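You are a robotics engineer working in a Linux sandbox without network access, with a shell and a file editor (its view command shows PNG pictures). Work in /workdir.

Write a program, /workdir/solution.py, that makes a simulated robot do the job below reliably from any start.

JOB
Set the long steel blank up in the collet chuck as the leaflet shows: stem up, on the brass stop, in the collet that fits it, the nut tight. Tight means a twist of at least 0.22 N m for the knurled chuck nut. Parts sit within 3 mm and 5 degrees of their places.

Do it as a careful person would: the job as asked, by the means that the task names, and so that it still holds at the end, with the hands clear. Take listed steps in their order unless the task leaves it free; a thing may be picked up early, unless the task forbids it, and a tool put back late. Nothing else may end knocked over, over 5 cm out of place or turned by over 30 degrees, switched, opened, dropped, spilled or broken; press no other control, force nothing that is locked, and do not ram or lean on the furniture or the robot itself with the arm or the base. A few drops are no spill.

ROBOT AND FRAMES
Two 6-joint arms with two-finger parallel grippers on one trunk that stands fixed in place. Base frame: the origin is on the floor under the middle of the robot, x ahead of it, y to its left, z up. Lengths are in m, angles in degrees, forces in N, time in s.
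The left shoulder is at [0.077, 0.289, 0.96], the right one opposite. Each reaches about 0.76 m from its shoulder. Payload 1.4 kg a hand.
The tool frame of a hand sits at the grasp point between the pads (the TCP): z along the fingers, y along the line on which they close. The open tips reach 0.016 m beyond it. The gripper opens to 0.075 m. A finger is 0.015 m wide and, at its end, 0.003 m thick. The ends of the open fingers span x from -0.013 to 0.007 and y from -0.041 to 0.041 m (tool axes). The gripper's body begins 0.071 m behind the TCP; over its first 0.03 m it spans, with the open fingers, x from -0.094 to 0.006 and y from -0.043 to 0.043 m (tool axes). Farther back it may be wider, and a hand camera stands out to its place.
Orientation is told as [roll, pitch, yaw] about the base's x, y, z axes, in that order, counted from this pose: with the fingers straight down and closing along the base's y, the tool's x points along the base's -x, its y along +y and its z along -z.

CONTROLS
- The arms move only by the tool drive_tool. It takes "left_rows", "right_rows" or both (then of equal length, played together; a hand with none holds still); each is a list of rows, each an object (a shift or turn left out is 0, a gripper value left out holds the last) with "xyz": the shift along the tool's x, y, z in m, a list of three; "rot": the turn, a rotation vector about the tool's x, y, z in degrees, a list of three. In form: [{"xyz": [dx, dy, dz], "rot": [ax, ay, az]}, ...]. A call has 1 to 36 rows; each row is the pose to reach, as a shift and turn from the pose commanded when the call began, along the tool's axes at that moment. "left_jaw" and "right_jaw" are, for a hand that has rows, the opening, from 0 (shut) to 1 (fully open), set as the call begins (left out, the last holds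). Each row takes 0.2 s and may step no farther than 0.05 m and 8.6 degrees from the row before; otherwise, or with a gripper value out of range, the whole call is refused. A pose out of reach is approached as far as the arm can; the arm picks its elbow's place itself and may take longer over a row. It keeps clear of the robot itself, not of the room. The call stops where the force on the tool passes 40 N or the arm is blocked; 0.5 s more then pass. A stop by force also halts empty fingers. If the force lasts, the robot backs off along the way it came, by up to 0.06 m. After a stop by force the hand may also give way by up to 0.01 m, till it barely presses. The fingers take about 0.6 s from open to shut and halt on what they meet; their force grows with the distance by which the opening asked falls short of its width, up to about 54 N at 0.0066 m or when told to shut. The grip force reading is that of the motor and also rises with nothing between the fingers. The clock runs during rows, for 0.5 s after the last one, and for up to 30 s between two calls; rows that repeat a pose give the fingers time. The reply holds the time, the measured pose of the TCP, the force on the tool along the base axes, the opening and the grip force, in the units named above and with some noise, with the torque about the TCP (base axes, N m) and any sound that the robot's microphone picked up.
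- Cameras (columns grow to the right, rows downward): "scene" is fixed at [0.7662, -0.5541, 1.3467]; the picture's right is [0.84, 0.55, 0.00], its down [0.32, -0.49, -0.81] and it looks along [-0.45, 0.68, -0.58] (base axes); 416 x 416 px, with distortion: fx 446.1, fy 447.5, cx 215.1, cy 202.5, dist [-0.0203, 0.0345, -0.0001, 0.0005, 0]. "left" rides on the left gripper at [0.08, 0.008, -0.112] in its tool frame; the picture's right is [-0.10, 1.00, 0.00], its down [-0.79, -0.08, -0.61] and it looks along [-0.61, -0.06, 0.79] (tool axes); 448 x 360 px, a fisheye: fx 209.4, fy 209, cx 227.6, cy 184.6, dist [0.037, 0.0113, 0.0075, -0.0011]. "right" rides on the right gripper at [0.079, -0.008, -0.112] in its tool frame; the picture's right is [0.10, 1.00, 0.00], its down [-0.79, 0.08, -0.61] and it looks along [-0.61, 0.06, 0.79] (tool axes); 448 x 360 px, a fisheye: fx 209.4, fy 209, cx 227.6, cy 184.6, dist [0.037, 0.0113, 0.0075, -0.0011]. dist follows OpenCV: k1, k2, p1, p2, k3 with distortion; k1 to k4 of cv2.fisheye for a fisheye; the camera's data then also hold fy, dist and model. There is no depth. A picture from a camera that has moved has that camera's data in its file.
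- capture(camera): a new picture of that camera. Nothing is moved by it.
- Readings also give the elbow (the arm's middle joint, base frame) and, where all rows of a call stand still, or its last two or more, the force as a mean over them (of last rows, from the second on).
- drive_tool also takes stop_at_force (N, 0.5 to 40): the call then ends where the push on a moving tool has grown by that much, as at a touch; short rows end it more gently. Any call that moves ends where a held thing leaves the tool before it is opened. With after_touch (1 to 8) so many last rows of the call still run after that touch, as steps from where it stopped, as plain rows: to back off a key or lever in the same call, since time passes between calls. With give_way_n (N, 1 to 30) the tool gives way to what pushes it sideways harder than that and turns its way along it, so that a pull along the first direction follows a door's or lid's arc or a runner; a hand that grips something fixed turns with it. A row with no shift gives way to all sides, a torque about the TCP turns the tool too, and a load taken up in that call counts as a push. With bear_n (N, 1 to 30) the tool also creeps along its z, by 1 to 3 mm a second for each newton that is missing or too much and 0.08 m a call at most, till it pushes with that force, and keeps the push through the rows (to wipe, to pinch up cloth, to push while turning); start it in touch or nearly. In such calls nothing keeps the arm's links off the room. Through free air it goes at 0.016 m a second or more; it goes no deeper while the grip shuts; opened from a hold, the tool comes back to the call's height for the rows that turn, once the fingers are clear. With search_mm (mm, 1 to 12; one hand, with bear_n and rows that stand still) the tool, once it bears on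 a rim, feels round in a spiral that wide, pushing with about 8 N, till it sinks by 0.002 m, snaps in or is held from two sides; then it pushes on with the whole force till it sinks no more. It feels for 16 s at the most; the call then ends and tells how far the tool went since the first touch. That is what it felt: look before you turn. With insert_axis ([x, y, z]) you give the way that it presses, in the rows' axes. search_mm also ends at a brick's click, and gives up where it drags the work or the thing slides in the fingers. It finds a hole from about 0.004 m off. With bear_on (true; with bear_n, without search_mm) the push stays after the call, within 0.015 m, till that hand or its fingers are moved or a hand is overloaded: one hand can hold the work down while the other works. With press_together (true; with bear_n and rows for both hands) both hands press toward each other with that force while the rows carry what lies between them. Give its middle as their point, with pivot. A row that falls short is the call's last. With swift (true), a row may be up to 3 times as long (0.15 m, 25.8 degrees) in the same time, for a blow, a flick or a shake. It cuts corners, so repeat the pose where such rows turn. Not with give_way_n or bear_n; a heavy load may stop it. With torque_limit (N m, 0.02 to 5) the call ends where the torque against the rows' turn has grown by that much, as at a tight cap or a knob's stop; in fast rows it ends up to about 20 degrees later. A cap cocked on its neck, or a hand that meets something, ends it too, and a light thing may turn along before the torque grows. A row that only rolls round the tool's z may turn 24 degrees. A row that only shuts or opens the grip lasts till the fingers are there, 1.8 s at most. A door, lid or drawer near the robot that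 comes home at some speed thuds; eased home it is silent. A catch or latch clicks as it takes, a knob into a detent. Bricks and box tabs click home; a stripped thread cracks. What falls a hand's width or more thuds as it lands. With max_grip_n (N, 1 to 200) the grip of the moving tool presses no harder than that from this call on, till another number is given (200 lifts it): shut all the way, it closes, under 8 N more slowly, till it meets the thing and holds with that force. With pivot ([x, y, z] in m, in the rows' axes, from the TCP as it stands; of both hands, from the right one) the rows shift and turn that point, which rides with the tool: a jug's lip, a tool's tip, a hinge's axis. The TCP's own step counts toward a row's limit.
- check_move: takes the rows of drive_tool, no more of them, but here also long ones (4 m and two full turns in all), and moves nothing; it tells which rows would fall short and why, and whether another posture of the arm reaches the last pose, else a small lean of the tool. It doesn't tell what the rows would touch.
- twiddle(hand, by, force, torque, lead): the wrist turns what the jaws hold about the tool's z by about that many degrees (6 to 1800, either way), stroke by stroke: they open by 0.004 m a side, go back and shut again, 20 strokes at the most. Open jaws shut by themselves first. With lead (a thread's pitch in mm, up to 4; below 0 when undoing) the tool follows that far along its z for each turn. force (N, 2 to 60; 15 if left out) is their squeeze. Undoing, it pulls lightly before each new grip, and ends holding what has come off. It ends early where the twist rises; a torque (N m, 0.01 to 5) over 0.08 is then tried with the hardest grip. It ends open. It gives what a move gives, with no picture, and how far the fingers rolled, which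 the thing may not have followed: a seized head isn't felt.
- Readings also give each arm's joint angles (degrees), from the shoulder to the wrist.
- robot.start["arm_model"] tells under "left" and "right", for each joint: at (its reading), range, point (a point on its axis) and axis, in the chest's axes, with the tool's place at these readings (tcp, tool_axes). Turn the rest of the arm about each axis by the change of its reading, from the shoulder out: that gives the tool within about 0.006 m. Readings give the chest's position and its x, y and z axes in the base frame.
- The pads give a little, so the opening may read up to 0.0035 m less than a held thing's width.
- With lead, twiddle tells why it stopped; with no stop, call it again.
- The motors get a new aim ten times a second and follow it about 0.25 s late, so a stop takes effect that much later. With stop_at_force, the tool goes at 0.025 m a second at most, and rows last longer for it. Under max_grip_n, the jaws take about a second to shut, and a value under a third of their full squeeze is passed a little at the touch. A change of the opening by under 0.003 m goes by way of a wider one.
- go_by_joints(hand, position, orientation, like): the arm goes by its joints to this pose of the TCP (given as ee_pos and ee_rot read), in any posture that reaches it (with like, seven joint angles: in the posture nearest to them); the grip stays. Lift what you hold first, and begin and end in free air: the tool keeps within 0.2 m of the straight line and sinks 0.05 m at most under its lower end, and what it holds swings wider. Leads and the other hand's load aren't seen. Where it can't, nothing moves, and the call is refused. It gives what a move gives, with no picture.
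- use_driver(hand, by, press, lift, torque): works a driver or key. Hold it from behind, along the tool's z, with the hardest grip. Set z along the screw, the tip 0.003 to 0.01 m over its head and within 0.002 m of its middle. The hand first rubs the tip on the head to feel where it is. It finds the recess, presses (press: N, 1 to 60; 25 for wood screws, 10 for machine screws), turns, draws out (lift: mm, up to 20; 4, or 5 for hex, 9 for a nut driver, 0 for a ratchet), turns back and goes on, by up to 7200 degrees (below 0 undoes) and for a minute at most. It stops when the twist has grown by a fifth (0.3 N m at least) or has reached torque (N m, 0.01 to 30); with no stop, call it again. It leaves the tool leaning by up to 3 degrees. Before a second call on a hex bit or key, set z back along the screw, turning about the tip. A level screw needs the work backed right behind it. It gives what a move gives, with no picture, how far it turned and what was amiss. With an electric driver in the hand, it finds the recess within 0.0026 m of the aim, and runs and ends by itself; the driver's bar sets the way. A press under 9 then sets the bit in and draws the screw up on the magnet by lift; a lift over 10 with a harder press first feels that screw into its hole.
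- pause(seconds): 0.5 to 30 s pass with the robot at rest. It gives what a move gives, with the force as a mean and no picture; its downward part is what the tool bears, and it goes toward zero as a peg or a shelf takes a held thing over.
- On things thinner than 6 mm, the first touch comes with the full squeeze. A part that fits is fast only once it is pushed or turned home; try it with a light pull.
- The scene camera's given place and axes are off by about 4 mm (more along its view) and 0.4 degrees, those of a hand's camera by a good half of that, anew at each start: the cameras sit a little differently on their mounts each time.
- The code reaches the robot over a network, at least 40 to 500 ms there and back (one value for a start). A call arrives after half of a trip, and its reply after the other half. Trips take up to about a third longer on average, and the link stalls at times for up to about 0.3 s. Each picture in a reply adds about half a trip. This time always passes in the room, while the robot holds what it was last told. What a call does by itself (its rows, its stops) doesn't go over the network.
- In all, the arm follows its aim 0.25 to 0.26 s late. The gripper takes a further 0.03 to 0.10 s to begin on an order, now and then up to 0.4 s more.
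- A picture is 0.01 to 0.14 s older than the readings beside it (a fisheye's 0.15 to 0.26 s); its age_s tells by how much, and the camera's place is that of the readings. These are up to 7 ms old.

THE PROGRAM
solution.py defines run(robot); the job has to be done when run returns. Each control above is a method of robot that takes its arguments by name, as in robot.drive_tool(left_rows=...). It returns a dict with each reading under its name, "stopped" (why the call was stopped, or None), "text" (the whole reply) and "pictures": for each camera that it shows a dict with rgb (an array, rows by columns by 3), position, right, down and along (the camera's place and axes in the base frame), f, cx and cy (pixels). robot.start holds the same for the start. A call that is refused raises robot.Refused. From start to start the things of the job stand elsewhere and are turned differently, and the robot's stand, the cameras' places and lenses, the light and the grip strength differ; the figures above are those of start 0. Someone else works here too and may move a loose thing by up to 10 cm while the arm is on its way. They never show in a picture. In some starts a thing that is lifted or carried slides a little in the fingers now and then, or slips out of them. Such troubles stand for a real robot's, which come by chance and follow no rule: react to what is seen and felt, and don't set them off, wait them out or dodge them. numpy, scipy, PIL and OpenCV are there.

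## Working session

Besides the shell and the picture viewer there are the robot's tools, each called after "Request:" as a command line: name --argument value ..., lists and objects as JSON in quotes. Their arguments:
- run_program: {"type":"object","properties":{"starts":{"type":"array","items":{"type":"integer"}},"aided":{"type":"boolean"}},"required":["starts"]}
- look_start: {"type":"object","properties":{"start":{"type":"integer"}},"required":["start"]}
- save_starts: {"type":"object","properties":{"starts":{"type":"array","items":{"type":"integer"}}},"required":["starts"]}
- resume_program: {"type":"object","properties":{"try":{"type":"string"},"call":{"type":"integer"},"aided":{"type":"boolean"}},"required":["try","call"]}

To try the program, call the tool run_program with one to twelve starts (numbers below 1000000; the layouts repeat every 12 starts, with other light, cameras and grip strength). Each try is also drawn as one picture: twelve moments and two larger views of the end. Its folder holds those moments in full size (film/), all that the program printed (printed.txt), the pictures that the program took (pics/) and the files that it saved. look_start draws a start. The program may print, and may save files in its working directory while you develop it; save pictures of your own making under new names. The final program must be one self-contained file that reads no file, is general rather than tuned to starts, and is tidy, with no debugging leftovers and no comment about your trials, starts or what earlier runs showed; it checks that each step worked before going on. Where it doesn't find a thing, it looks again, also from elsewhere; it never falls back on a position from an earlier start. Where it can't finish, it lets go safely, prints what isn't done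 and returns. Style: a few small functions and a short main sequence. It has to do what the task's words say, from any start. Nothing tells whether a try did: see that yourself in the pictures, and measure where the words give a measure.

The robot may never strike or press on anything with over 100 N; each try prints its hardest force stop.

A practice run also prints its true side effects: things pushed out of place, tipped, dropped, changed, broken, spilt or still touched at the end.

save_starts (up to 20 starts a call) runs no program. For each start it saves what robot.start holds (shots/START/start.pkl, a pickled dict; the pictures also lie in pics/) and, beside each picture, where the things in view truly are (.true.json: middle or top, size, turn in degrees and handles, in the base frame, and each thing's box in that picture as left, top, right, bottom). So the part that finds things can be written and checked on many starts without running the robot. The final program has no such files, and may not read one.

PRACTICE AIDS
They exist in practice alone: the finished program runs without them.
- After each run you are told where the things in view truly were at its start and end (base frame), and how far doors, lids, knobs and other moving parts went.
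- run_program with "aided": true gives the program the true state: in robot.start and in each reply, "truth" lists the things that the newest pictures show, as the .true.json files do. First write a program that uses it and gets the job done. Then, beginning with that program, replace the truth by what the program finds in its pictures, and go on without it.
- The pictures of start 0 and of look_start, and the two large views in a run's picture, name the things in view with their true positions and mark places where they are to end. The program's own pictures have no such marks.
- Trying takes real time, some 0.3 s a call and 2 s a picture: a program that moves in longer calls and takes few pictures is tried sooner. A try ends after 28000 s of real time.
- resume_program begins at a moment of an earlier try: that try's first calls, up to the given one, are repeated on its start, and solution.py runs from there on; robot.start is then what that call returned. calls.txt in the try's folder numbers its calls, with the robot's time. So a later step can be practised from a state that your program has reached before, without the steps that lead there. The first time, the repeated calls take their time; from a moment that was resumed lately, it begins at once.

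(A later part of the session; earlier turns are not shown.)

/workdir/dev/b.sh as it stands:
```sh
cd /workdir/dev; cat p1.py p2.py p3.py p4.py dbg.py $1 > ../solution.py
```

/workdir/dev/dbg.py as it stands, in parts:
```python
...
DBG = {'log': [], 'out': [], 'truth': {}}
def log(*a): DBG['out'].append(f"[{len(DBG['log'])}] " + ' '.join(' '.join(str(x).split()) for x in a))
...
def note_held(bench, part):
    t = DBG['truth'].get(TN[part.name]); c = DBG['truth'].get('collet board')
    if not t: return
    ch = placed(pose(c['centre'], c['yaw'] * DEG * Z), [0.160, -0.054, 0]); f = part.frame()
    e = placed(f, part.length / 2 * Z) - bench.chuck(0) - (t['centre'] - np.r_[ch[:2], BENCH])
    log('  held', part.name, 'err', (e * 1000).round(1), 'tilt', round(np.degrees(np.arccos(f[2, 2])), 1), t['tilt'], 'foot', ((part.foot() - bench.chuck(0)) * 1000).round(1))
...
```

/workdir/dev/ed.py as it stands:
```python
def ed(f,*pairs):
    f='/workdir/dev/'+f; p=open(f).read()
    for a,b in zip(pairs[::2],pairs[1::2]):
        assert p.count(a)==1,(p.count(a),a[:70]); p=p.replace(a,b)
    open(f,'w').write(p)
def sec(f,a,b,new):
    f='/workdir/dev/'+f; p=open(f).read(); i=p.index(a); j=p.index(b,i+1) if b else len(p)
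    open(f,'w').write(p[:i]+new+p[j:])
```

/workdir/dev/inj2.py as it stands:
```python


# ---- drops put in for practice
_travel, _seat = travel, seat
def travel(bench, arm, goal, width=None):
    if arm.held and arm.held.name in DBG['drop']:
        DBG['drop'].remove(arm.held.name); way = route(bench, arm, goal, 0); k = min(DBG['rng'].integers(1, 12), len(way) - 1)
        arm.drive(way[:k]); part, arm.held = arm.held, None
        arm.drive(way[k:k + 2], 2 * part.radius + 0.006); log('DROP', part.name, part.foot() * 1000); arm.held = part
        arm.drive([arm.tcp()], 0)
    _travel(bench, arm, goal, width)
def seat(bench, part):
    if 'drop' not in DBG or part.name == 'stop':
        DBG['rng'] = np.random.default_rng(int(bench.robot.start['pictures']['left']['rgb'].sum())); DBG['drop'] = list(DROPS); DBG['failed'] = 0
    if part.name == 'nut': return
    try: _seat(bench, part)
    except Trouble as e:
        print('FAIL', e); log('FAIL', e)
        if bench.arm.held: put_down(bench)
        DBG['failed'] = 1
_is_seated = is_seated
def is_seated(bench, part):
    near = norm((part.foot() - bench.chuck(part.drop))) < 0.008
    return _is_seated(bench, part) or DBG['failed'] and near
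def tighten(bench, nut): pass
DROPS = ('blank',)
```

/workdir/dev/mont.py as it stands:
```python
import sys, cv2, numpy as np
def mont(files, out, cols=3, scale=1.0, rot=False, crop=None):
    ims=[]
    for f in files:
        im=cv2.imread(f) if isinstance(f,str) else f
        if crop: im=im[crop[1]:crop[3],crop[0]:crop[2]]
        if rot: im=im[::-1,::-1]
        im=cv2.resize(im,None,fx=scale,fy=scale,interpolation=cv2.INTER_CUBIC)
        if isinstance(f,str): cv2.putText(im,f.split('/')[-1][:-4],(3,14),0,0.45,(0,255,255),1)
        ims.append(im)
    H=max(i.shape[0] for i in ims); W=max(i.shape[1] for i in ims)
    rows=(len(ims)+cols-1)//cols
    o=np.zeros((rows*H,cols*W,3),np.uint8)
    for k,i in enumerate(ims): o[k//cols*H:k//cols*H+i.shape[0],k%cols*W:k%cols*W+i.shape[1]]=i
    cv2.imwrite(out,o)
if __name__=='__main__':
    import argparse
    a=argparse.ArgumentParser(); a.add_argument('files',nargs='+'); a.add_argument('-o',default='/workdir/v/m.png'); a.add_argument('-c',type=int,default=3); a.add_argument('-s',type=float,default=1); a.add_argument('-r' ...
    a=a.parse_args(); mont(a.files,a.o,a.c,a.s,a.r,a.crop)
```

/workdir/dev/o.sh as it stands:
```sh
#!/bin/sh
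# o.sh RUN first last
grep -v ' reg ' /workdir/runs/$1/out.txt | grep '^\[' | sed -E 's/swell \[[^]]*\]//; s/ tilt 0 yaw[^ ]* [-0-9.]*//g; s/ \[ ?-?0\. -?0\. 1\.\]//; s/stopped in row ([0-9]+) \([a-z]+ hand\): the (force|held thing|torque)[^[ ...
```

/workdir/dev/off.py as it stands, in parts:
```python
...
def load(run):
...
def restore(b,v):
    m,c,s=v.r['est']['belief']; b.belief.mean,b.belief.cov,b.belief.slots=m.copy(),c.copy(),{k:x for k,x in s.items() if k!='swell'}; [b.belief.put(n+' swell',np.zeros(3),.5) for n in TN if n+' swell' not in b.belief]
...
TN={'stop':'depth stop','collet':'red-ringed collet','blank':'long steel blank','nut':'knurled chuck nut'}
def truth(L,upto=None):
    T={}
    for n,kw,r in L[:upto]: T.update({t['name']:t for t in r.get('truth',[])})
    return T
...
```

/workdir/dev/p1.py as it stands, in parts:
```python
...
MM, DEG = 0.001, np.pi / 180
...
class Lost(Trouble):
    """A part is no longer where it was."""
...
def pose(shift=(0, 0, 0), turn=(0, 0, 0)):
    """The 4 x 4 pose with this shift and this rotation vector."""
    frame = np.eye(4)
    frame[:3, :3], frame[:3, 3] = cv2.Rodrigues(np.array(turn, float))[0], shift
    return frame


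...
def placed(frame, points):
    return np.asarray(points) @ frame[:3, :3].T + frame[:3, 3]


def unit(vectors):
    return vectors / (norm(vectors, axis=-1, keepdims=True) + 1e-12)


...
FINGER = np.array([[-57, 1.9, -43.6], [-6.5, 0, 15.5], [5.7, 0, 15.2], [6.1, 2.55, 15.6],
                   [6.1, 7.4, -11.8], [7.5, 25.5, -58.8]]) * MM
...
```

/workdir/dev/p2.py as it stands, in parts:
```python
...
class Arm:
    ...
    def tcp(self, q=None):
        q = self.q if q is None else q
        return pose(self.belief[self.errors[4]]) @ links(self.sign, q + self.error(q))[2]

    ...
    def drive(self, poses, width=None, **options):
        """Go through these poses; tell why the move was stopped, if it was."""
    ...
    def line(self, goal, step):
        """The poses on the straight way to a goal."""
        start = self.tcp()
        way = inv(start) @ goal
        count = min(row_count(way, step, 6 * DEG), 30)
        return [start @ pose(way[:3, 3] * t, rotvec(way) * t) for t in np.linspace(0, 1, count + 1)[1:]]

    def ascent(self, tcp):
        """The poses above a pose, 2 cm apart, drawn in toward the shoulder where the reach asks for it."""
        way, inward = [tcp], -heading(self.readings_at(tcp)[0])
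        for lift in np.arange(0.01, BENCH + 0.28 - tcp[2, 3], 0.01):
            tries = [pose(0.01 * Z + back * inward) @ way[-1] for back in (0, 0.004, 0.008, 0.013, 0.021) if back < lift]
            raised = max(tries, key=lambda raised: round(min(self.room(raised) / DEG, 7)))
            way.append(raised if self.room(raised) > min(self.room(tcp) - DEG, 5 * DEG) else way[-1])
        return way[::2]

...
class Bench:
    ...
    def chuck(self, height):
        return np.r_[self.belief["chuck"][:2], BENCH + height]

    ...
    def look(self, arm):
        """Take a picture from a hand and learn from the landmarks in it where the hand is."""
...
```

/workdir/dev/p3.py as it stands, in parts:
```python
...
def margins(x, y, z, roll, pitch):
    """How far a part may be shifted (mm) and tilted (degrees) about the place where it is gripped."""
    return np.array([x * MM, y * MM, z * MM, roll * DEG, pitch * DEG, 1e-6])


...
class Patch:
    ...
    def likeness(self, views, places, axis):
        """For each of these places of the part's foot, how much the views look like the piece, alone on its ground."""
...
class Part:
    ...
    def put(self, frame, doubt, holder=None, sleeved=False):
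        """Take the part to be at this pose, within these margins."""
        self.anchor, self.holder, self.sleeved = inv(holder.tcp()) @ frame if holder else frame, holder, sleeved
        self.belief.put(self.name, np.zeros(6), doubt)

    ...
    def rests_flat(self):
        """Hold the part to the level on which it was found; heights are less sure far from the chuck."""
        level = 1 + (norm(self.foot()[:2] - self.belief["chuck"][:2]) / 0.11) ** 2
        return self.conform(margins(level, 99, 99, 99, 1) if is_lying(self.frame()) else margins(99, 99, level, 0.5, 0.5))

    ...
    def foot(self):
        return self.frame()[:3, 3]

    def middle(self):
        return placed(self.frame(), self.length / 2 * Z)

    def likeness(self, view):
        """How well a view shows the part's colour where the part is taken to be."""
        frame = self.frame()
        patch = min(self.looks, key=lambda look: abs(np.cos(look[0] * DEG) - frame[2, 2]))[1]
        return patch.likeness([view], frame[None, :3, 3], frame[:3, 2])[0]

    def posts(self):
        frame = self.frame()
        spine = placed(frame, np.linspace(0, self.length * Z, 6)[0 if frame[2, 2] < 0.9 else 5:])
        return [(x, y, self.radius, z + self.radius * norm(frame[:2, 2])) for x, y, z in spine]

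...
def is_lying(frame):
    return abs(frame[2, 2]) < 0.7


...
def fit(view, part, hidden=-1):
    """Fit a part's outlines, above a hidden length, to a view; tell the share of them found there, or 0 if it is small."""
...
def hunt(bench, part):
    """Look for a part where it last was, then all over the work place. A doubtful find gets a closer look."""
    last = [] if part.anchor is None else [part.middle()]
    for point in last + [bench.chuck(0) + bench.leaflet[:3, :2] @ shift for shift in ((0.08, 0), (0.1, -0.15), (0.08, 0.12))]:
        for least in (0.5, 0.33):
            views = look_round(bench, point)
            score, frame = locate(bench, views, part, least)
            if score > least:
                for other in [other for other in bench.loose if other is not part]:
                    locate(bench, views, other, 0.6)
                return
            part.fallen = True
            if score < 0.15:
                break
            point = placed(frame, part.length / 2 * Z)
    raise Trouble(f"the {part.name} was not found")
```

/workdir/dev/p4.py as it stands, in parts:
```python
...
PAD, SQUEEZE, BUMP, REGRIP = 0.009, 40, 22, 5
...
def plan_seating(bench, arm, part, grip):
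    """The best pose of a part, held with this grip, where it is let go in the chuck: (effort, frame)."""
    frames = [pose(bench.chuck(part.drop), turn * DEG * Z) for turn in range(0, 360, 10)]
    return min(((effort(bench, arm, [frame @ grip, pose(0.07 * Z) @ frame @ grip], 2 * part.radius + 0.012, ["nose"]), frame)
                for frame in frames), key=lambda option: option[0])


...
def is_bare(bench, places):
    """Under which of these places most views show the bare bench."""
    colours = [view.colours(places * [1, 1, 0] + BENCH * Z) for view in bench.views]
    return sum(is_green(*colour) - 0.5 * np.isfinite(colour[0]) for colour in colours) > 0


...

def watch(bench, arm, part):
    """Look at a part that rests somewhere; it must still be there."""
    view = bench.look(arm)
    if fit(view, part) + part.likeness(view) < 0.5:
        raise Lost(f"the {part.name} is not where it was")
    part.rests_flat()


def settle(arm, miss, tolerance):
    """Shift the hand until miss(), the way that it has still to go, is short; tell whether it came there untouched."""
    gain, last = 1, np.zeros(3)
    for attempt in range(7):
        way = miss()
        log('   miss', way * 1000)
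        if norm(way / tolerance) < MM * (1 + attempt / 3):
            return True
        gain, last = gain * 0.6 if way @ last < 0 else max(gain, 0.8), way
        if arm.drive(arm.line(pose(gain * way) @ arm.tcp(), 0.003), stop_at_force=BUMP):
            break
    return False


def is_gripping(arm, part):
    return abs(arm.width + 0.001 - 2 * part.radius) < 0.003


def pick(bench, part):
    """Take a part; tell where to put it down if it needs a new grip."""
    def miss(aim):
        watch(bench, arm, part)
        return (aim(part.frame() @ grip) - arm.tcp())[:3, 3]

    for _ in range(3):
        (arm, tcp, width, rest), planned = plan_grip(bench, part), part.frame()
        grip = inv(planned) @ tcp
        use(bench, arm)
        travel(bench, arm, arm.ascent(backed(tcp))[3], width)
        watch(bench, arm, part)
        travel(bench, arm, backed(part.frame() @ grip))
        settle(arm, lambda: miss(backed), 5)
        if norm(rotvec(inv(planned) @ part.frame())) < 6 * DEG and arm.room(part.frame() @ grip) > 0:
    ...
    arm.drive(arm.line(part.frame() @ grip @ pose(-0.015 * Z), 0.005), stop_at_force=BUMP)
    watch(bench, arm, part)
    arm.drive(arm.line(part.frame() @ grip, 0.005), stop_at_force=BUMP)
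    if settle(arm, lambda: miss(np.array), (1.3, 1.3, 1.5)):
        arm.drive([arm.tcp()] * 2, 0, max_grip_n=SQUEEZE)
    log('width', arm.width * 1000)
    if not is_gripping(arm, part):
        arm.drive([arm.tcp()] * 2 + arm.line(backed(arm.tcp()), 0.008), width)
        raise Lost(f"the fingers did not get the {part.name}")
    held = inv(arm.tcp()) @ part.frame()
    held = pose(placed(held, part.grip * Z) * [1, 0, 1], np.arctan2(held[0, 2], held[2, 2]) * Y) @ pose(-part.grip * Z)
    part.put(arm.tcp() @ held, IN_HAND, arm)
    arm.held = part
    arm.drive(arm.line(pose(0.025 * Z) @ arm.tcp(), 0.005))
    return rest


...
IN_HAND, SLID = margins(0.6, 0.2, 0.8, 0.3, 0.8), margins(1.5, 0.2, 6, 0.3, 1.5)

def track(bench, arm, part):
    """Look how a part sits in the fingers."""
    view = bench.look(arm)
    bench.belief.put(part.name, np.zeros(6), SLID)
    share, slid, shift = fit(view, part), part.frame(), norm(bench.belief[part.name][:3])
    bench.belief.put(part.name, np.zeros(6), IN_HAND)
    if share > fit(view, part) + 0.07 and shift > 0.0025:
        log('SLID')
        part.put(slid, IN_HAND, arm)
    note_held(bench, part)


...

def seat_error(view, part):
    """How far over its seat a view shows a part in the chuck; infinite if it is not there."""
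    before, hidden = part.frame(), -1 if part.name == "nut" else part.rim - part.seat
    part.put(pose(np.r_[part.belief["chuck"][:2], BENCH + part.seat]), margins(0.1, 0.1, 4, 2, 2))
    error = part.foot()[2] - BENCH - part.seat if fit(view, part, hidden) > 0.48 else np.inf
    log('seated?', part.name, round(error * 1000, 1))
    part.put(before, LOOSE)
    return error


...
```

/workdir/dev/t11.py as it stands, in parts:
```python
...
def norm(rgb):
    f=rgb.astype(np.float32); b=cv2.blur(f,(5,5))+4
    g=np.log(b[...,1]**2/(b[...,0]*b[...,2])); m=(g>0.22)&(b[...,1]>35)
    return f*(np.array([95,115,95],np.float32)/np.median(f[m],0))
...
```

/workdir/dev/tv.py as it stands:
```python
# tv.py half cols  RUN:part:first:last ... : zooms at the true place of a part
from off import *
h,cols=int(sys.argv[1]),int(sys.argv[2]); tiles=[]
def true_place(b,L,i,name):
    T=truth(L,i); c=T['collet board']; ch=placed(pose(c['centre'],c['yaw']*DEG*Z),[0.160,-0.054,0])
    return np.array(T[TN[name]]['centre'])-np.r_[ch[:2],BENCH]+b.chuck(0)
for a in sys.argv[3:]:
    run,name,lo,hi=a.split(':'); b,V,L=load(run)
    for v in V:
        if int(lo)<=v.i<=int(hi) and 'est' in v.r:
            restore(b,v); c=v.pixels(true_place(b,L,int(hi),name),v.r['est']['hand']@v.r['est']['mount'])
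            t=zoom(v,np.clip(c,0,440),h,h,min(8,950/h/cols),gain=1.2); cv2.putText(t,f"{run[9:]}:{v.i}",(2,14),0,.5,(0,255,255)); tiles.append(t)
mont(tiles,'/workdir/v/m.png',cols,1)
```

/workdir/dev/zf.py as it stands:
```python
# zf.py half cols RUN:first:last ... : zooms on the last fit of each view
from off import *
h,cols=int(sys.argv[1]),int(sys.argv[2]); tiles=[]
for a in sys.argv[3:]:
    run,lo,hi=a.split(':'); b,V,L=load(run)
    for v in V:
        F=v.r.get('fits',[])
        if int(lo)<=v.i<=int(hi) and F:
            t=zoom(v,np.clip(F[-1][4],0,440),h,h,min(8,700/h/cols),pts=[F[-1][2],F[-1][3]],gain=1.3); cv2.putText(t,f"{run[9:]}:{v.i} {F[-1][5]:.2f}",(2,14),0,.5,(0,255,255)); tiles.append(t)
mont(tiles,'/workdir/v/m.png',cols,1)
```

```bash
cd /workdir/dev; f(){ sh o.sh $1 $2 $3 | grep -v 'spot\|fit_views\|conform\|fit nut\|locate\|truth' | sed -E 's/blank:\[/[/; s/ yaw.*//; s/fit blank//; s/mid //' | cut -c1-105; }; echo 57; f 030_start57 157 197; echo 57b; f 030_start57 240 271 | grep miss | tr '\n' ' '; python3 tv.py 80 4 030_start60:blank:200:204 030_start57:blank:193:195 030_start57:blank:222:224  030_start59:blank:178:188 030_start52:blank:310:316
```

```text
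57
[186]  0.77 [ 590.8 -116.6 732.4] d [ 3.7 -12.5 -0.4 -5.5 1.2]  [ 588. -116. 726.] tilt 90
[189]  0.6 [ 590.9 -116.6 732.6] d [ 3.5 -12.5 -0.3 -5.7 0.9]  [ 588. -116. 726.] tilt 90
[189] miss [-0.36 -1.42 -2.53]
[192]  0.44 [ 591.2 -115.9 731.5] d [ 4.5 -12. 0.3 -5.8 0.5]  [ 588. -116. 726.] tilt 90
[195]  0.49 [ 591.5 -116. 730.6] d [ 5.4 -12.3 0.5 -5.8 0.3]  [ 588. -116. 726.] tilt 90
[195] miss [ 0.24 1.15 -0.53]
[196] width 0.0
[197] LOST the fingers did not get the blank
57b
[243] miss [-0.43 0.1 -5.4 ] [246] miss [ 0.67 0.28 -0.84] [252] miss [ 5.15 0.41 -10.54] [255] miss [ 4.09 0. -10.36] [258] miss [ 4.38 -0.89 -11.43] [261] miss [ 4.37 -1.05 -11.98] [264] miss [ 4.31 -1.17 -12.22] [267] miss [ 4.31 -1.42 -12.86] [270] miss [ 4.36 -1.4 -13.13] 
```

View /workdir/v/m.png

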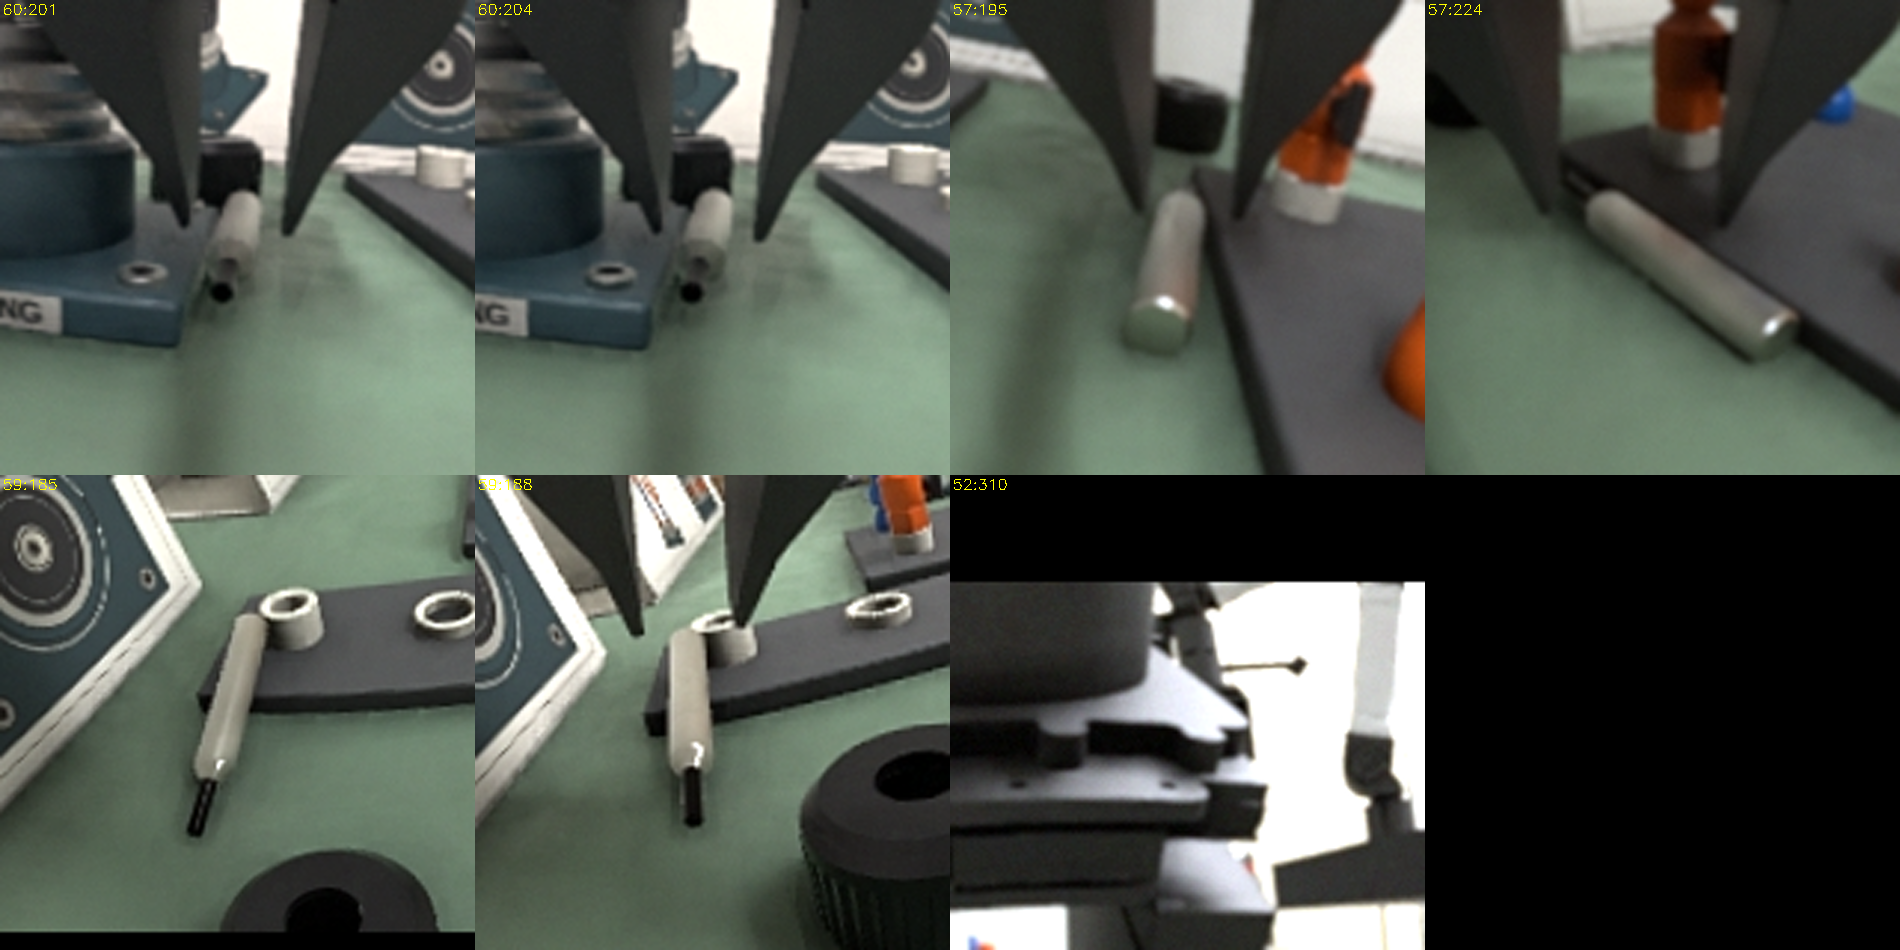

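```bash
cd /workdir/dev; f(){ sh o.sh $1 $2 $3 | grep -v 'spot\|fit_views\|conform\|fit nut\|locate\|truth\|plan' | sed -E 's/blank:\[/[/; s/ yaw.*//; s/fit blank//; s/mid //' | cut -c1-105; }; echo 59; f 030_start59 178 188;  f 030_start59 202 228; f 030_start59 266 277; echo 52; f 030_start52 300 312; sh o.sh 030_start52 313 372 | grep 'held\|SLID\|insert' | cut -c1-90; python3 zf.py 75 4 030_start52:310:326 030_start59:225:228 030_start59:274:277
```

```text
59
[185]  0.69 [653.4 -24.7 725.6] d [ 0.1 -3.4 0.1 14.4 -3.5]  [660. -35. 732.] tilt 104
[188]  0.22 [658.9 -30.6 720.9] d [ 5.1 -5.5 -7.7 16.5 0. ]  [660. -35. 732.] tilt 104
[188] LOST the blank is not where it was
[210]  0.81 [650.6 -26. 727.6] d [-1.2 0.3 5.8 -1.8 -0.6]  [660. -35. 732.] tilt 104
[213]  0.62 [650.9 -26. 731.1] d [-4.6 -0.2 5. -1.9 -0.2]  [660. -35. 732.] tilt 104
[213] miss [-0.17 -0.9 2.29]
[222]  0.81 [650.7 -26. 731. ] d [-4.5 -0. 5. -1.6 -0.7]  [660. -35. 732.] tilt 104
[225]  0.79 [650. -26.6 730.8] d [-4.3 0.8 4.6 -1.4 -0.8]  [660. -35. 732.] tilt 104
[225] miss [ 0.14 -0.04 -0.58]
[228]  0.35 [649.7 -27. 730.1] d [-3.6 1.1 4.4 -1.4 -0.8]  [660. -35. 732.] tilt 104
[228] LOST the blank is not where it was
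[268]  0.92 [647.6 -26.3 733.7] d [-1.1 0.5 1.2 0.8 0.5]  [660. -35. 732.] tilt 104
[271]  0.86 [648.5 -27.1 731.7] d [ 1.1 -0.2 0.8 0.9 0.6]  [660. -35. 732.] tilt 104
[271] miss [ 1.13 -0.64 -1.7 ]
[274]  0.64 [648.2 -27. 731.5] d [ 1.2 -0. 1. 0.8 0.3]  [660. -35. 732.] tilt 104
[277]  0.42 [648.3 -26.9 731.7] d [ 1. -0.1 0.9 0.7 0.2]  [660. -35. 732.] tilt 104
[277] LOST the blank is not where it was
52
[301]  0.77 [577.1 195.2 725.6] d [ 0.4 0.4 -1. 0.7 -0. ]  [574. 198. 726.] tilt 90
[301] miss [-4.28 -2.67 0.96]
[304]  0.77 [576.4 195.3 725.6] d [ 0.4 1.1 -1. 0.7 -0.1]  [574. 198. 726.] tilt 90
[304] miss [-4.05 -2.01 0.68]
[307]  0.76 [576. 195.4 725.6] d [ 0.4 1.5 -0.8 0.8 -0.1]  [574. 198. 726.] tilt 90
[307] miss [-3.28 -0.42 0.45]
[310]  0.83 [575.7 195.5 725.7] d [ 0.3 1.7 -0.7 0.8 -0.1]  [574. 198. 726.] tilt 90
[310] miss [-1.96 1.31 0.36]
[311] width 10.7
[317] held blank err [-1.3 2.8 8.5] tilt 0.2 1 foot [ 0.7 1.6 105. ]
[320] held blank err [-0.6 3.4 9.1] tilt 0.1 1 foot [-0.5 2.4 91.6]
[323] SLID
[323] held blank err [-0.9 1.9 3.5] tilt 1.4 1 foot [ 0.2 1. 86. ]
[326] held blank err [-0.3 2.6 3.5] tilt 2.2 1 foot [ 0.1 1.2 90. ]
[329] held blank err [-1.2 1.5 3.5] tilt 1.3 1 foot [ 0.1 -1.6 92. ]
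[332] held blank err [-0.6 1.5 4.2] tilt 1.2 1 foot [-0.5 -1.7 92.7]
[335] held blank err [-0.9 1.9 3.9] tilt 1.3 1 foot [ 0.3 -1.2 93.4]
[336] insert True [-0.74 -7.47 89.14] [0.3 0.6 1.2]
[339] SLID
[339] held blank err [-0.8 3.6 -2.1] tilt 0.2 8 foot [ 0.3 -0.4 97.4]
[342] held blank err [-0.2 3.6 -2.9] tilt 0.2 8 foot [-0.2 0.5 91.6]
[343] insert True [-0.83 -5.57 83.41] [ 0.1 0.3 -0.4]
[349] held blank err [-3.5 -2.9 -1.6] tilt 0.7 17 foot [ -0.3 -0.4 105.9]
[352] SLID
[352] held blank err [-4.1 -4.2 -6.6] tilt 0.3 16 foot [-2.1 -1.4 86.9]
[355] held blank err [-3.8 -5. -6.8] tilt 0.9 16 foot [-2.3 -2.5 89.7]
[358] held blank err [-4.2 -4.1 -6.2] tilt 0.3 16 foot [-1.2 -2.3 93.3]
[359] insert False [ 1.48 0.43 61.45] [1.6 1.1 1.6]
[362] held blank err [-4.3 -5.6 -4.5] tilt 1.6 14 foot [-2.2 -2.4 98. ]
[365] held blank err [-3.8 -5.4 -5.4] tilt 0.2 15 foot [ 1. 1.6 91.1]
[368] held blank err [-4.5 -4.8 -5.1] tilt 0.3 15 foot [ 1.3 2.1 91.4]
[369] insert False [ 2.43 3.91 57.52] [0. 1.4 0.9]
```

View /workdir/v/m.png

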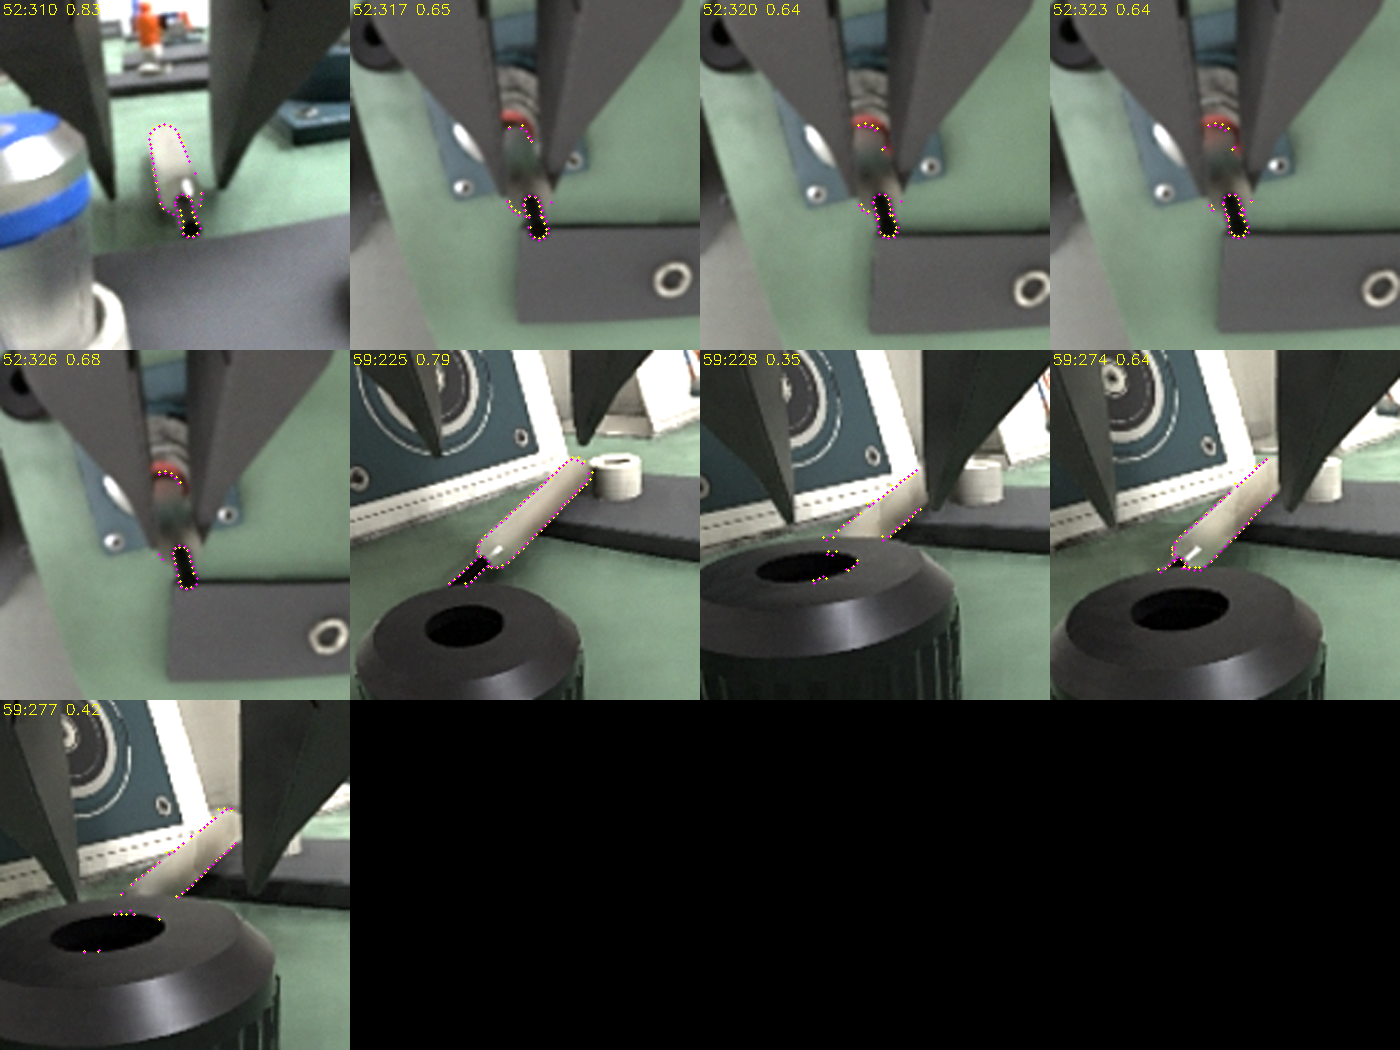

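```bash
cd /workdir/dev; cat > t53.py <<'E'
# can a fit with a wide pitch prior find the true pitch of the held blank?
from off import *
for a in sys.argv[1:]:
    run,*calls=a.split(':'); b,V,L=load(run); part=b.loose[2]
    for i in map(int,calls):
        v=[v for v in V if v.i==i][0]; restore(b,v); v.q=v.arm.q=v.r['est']['q']; S.DBG['log']=[[0,0,{}]]
        f=v.r['fits'][-1][1]; out=[]
        part.put(f,margins(.6,.2,2,.3,8),v.arm); s=fit(v,part); d=part.belief['blank'][:5]/[MM,MM,MM,DEG,DEG]
        for t in range(-18,19,3):
            restore(b,v); part.put(f@pose(part.grip*Z,t*DEG*Y)@pose(-part.grip*Z),IN_HAND,v.arm); out.append(int(100*fit(v,part)))
        print(run,i,'true tilt',truth(L,i)[TN['blank']]['tilt'],round(s,2),d.round(1),out)
E
python3 t53.py 028_start33:143:150:153 030_start52:317:339:349 027_start30:113:132:142 027_start28:134 027_start35:174
cat > t54.py <<'E'
import glob,re,numpy as np
R={}
for d in sorted(glob.glob('/workdir/runs/0[23][089]*/out.txt')):
    if '/020' in d: continue
    T=open(d).read().split('\n')
    for k,l in enumerate(T):
        if '] held' in l and 'fit' in T[k-1] and '] fit' in T[k-2]:
            g=lambda l: np.array(re.search(r' d \[(.*?)\]',l).group(1).split(),float)
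            e=g(T[k-1]); R.setdefault(l.split()[2],[]).append((round(float(((e/[.6,.2,.8,.3,.8])[[0,2,4]]**2).sum()),1),d[16:-8].replace('_start',':'),l.split()[0],float(g(T[k-2])[2])))
for k in R: print(k,len(R[k]),np.median([x[0] for x in R[k]]),*[' '.join(map(str,x))+';' for x in sorted(R[k])[-7:]])
E
python3 t54.py;  sh o.sh 030_start52 317 323 | grep fit | cut -c1-80
```

```text
028_start33 143 true tilt 1 0.59 [-0.  -0.   0.1  0.1 -2.6] [59, 58, 67, 66, 64, 64, 60, 59, 57, 51, 47, 48, 51]
028_start33 150 true tilt 14 0.69 [-0.4  0.  -0.6  0.2  8.9] [41, 44, 50, 61, 67, 68, 69, 66, 69, 67, 67, 71, 67]
028_start33 153 true tilt 13 0.71 [-0.4  0.1 -1.1  0.4 14.7] [47, 53, 59, 64, 66, 68, 68, 69, 69, 67, 68, 73, 71]
030_start52 317 true tilt 1 0.74 [ 0.3 -0.1 -1.4 -0.1 -1.6] [0, 40, 42, 58, 66, 74, 71, 50, 40, 0, 0, 0, 0]
030_start52 339 true tilt 8 0.71 [-0.5  0.3  1.5 -0.1  8.3] [0, 0, 0, 0, 0, 47, 46, 48, 57, 67, 70, 54, 0]
030_start52 349 true tilt 17 0.47 [0.1 0.1 0.1 0.  1.6] [0, 0, 0, 0, 0, 41, 53, 53, 45, 55, 58, 64, 53]
027_start30 113 true tilt 0 0.71 [ 0.1  0.  -0.1 -0.1  0.3] [0, 0, 0, 47, 54, 72, 73, 66, 52, 50, 42, 43, 0]
027_start30 132 true tilt 8 0.62 [ 0.1 -0.  -0.1  0.  -0.2] [0, 44, 51, 71, 64, 62, 60, 54, 46, 43, 50, 41, 0]
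027_start30 142 true tilt 7 0.63 [ 0.1 -0.   0.1 -0.  -0.5] [0, 0, 50, 75, 69, 62, 61, 55, 49, 52, 52, 42, 0]
027_start28 134 true tilt 0 0.67 [-0.  -0.1 -0.1  0.   0.6] [47, 54, 57, 61, 65, 69, 69, 67, 66, 60, 60, 59, 53]
027_start35 174 true tilt 1 0.7 [-0.1 -0.   0.7 -0.   2.2] [52, 58, 57, 60, 59, 66, 67, 72, 59, 66, 59, 56, 53]
stop 92 0.35 5.0 8:41 [78] 1.5; 5.0 9:48 [85] -2.8; 5.3 8:41 [81] 2.1; 7.4 9:48 [88] -2.3; 8.3 8:39 [88] 2.2; 8.3 8:39 [91] 2.3; 8.3 8:39 [94] 2.2;
collet 89 0.5 4.1 8:45 [101] -0.5; 4.1 8:45 [98] -0.5; 4.1 9:30 [84] 1.0; 5.0 9:35 [88] 2.0; 5.0 9:35 [91] 1.9; 6.7 9:33 [118] 0.8; 7.3 9:33 [115] 0.0;
blank 118 0.4 2.7 0:66 [166] -1.6; 2.8 8:45 [139] -0.3; 3.0 0:52 [362] 1.8; 3.3 0:52 [349] -1.4; 6.8 8:42 [119] -0.6; 15.8 0:52 [317] -6.8; 21.4 0:52 [320] -6.6;
nut 72 0.5 10.3 9:54 [169] -2.0; 10.8 9:50 [201] 0.6; 11.3 9:54 [160] -2.0; 11.4 9:54 [157] -1.4; 11.4 9:54 [163] -2.2; 19.3 9:48 [248] -3.5; 19.5 9:48 [245] -4.3;
[317] fit blank 0.66 mid [489.7 125.4 862.1] d [ 0.6 0.4 -6.8 -0.1 -1.1]  blank:
[317] fit blank 0.65 mid [489.7 126.9 867.5] d [ 2.1 0.7 -1.5 -0.2 0.1]  blank:[
[320] fit blank 0.71 mid [488.5 126.3 849.1] d [ 1.2 0.5 -6.6 -0.1 -1.4]  blank:
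[320] fit blank 0.64 mid [488.4 127.5 854.1] d [ 2.5 0.8 -1.6 -0.2 -0.1]  blank:
[323] fit blank 0.74 mid [489. 125. 848.5] d [ 1.1 0.4 -6.9 -0.1 -1.5]  blank:[4
[323] fit blank 0.64 mid [489. 126.4 853.8] d [ 2.6 0.8 -1.6 -0.2 -0.2]  blank:[
```

```bash
cd /workdir/dev; python3 - <<'E'
import glob,re,numpy as np
for d in sorted(glob.glob('/workdir/runs/0[23][06789]*/out.txt')):
    if '/020' in d: continue
    T=open(d).read().split('\n')
    for k,l in enumerate(T):
        if '] held' in l and '] fit' in T[k-1] and '] fit' in T[k-2]:
            e=np.array(re.search(r' d \[(.*?)\]',T[k-2]).group(1).split(),float)
            if np.linalg.norm(e[:3])>4.5: print(d[14:-8],*l.split()[:3:2],e,T[k-2].split()[3],T[k-1].split()[3],l.split('err')[1].split('foot')[0])
E
grep -n 'def roll_clear\|def refit' p4.py
```

```text
030_start52 [317] blank [ 0.6  0.4 -6.8 -0.1 -1.1] 0.66 0.65  [-1.3 2.8 8.5] tilt 0.2 1 
030_start52 [320] blank [ 1.2  0.5 -6.6 -0.1 -1.4] 0.71 0.64  [-0.6 3.4 9.1] tilt 0.1 1 
```

```bash
cd /workdir/dev; python3 - <<'E'
from ed import *
sec('p4.py','def track(','def seat_error(','''def track(bench, arm, part, turn=0):
    """Look how a part sits in the fingers: as it did, turned by `turn` about the pads, or slid down."""
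    def share(frame, doubt):
        part.put(frame, doubt, arm)
        return fit(view, part)

    view = bench.look(arm)
    frame = arm.tcp() @ part.anchor
    turned = frame @ pose(part.grip * Z, turn * Y) @ pose(-part.grip * Z)
    if abs(turn) > 3 * DEG and share(turned, IN_HAND) > share(frame, IN_HAND) - 0.03:
        log('TURNED', turn / DEG)
        frame = turned
    slid_share, slid, shift = share(frame, SLID), part.frame(), norm(bench.belief[part.name][:3])
    if slid_share + min(shift / 0.025, 0.2) > share(frame, IN_HAND) + 0.17:
        log('SLID')
        part.put(slid, IN_HAND, arm)
    note_held(bench, part)


def insert(bench, arm, part):
    """Carry a part to the chuck and lower it into place; tell whether it went in. Where its foot is stopped and the
    hand gives way sideways, it may have turned in the fingers."""
    def miss():
        track(bench, arm, part)
        return over_rim[:3, 3] - part.foot()

    clear, left = max(post[3] for post in bench.posts["nose"]) + 0.02, np.zeros(3)
    for attempt, offset in enumerate((0, 0, 0.0025, -0.0025)):
        grip = inv(part.frame()) @ arm.tcp()
        frame = plan_seating(bench, arm, part, grip)[1]
        travel(bench, arm, pose((clear - frame[2, 3]) * Z) @ frame @ grip)
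        track(bench, arm, part, -left[0] / part.grip)
        frame[:3, 3] = bench.chuck(part.drop - 0.001) + offset * np.cross(arm.tcp()[:3, 1], Z)
        over_rim = pose((part.rim + 0.007 - part.drop) * Z) @ frame
        if (not arm.drive(arm.line(over_rim @ inv(part.frame()) @ arm.tcp(), 0.004), stop_at_force=BUMP)
                and settle(arm, miss, (0.6, 0.6, 4) if part.name in ("blank", "nut") else (1, 1, 4))):
            stopped = arm.drive(arm.line(pose(frame[:3, 3] - part.foot()) @ arm.tcp(), 0.003), stop_at_force=9 + 2 * attempt)
            log('insert', bool(stopped), (part.foot() - bench.chuck(0)) * 1000, arm.force)
        left = placed(inv(part.frame()), frame[:3, 3])
        if left[2] > -0.006 and norm(left[:2]) < 0.004:
            return True
    arm.drive(arm.line(pose((clear - part.foot()[2]) * Z) @ arm.tcp(), 0.008))
    return False


''')
sec('p4.py','def watch(','def is_gripping(','''def watch(bench, arm, part):
    """Look at a part that rests somewhere; it must still be there. Other things may hide one that lies at the fingers."""
    view = bench.look(arm)
    may_be_hidden = is_lying(part.frame()) and norm(placed(inv(arm.tcp()), part.waist())) < 0.03
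    if fit(view, part) + part.likeness(view) < 0.5 and not may_be_hidden:
        raise Lost(f"the {part.name} is not where it was")
    part.rests_flat()


def settle(arm, miss, tolerance):
    """Shift the hand until miss(), the way that it has still to go, is short; tell whether it came there untouched."""
    gain, last = 1, np.zeros(3)
    for attempt in range(7):
        way = miss()
        log('   miss', way * 1000)
        if norm(way / tolerance) < MM * (1 + attempt / 3):
            return True
        stuck = norm(way) > 0.007 and norm(way - last) < 0.002
        gain, last = gain * 0.6 if way @ last < 0 else max(gain, 0.8), way
        if stuck or arm.shift(gain * way, 0.003, stop_at_force=BUMP):
            break
    return False


def roll_clear(bench, arm, part):
    """With the tips of the shut fingers, roll a lying part away from an edge that leaves no room for a finger."""
    side, top = unit(np.cross(part.frame()[:3, 2], Z)), part.waist() + part.radius * Z
    away = side * (is_bare(bench, top + np.outer([1, -1], side) * (part.radius + 0.015)) @ [1, -1])
    if away.any():
        for height in (0.008, 0.004, -0.005):
            tip = min(placed(arm.tcp(), FINGER[1:3]), key=lambda tip: tip[2])
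            arm.shift(top - 0.002 * away + height * Z - tip, 0.003, width=0, stop_at_force=BUMP)
            bench.look(arm)
        log('ROLL', away, (min(placed(arm.tcp(), FINGER[1:3]), key=lambda tip: tip[2]) - top) * 1000)
        arm.shift(3 * part.radius * away - 0.002 * Z, 0.002, stop_at_force=BUMP)
        log('ROLLED', away, (min(placed(arm.tcp(), FINGER[1:3]), key=lambda tip: tip[2]) - top) * 1000)
        arm.shift(0.03 * Z, 0.005)


''')
ed('p4.py',
'''        raise Lost(f"the fingers did not get the {part.name}")''','''        if is_lying(part.frame()):
            roll_clear(bench, arm, part)
        raise Lost(f"the fingers did not get the {part.name}")''',
'arm.drive(arm.line(pose(0.025 * Z) @ arm.tcp(), 0.005))','arm.shift(0.025 * Z, 0.005)',
'arm.drive(arm.line(pose(frame[:3, 3] - part.foot()) @ arm.tcp(), 0.003), stop_at_force','arm.shift(frame[:3, 3] - part.foot(), 0.003, stop_at_force',
'arm.drive(arm.line(pose((clear - part.foot()[2]) * Z) @ arm.tcp(), 0.008))','arm.shift((clear - part.foot()[2]) * Z, 0.008)')
ed('p2.py','''    def ascent(self, tcp):''','''    def shift(self, way, step, **options):
        return self.drive(self.line(pose(way) @ self.tcp(), step), **options)

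    def ascent(self, tcp):''')
ed('p3.py','''    def middle(self):
        return placed(self.frame(), self.length / 2 * Z)''','''    def waist(self):
        """The point of its axis at which it is gripped."""
        return placed(self.frame(), self.grip * Z)''','[part.middle()]','[part.waist()]')
E
sh b.sh inj2.py; grep -n 'middle()' p?.py dbg.py; python3 -c "
import sys; sys.path.insert(0,'/workdir'); import solution"
```

```text
(no output)
```

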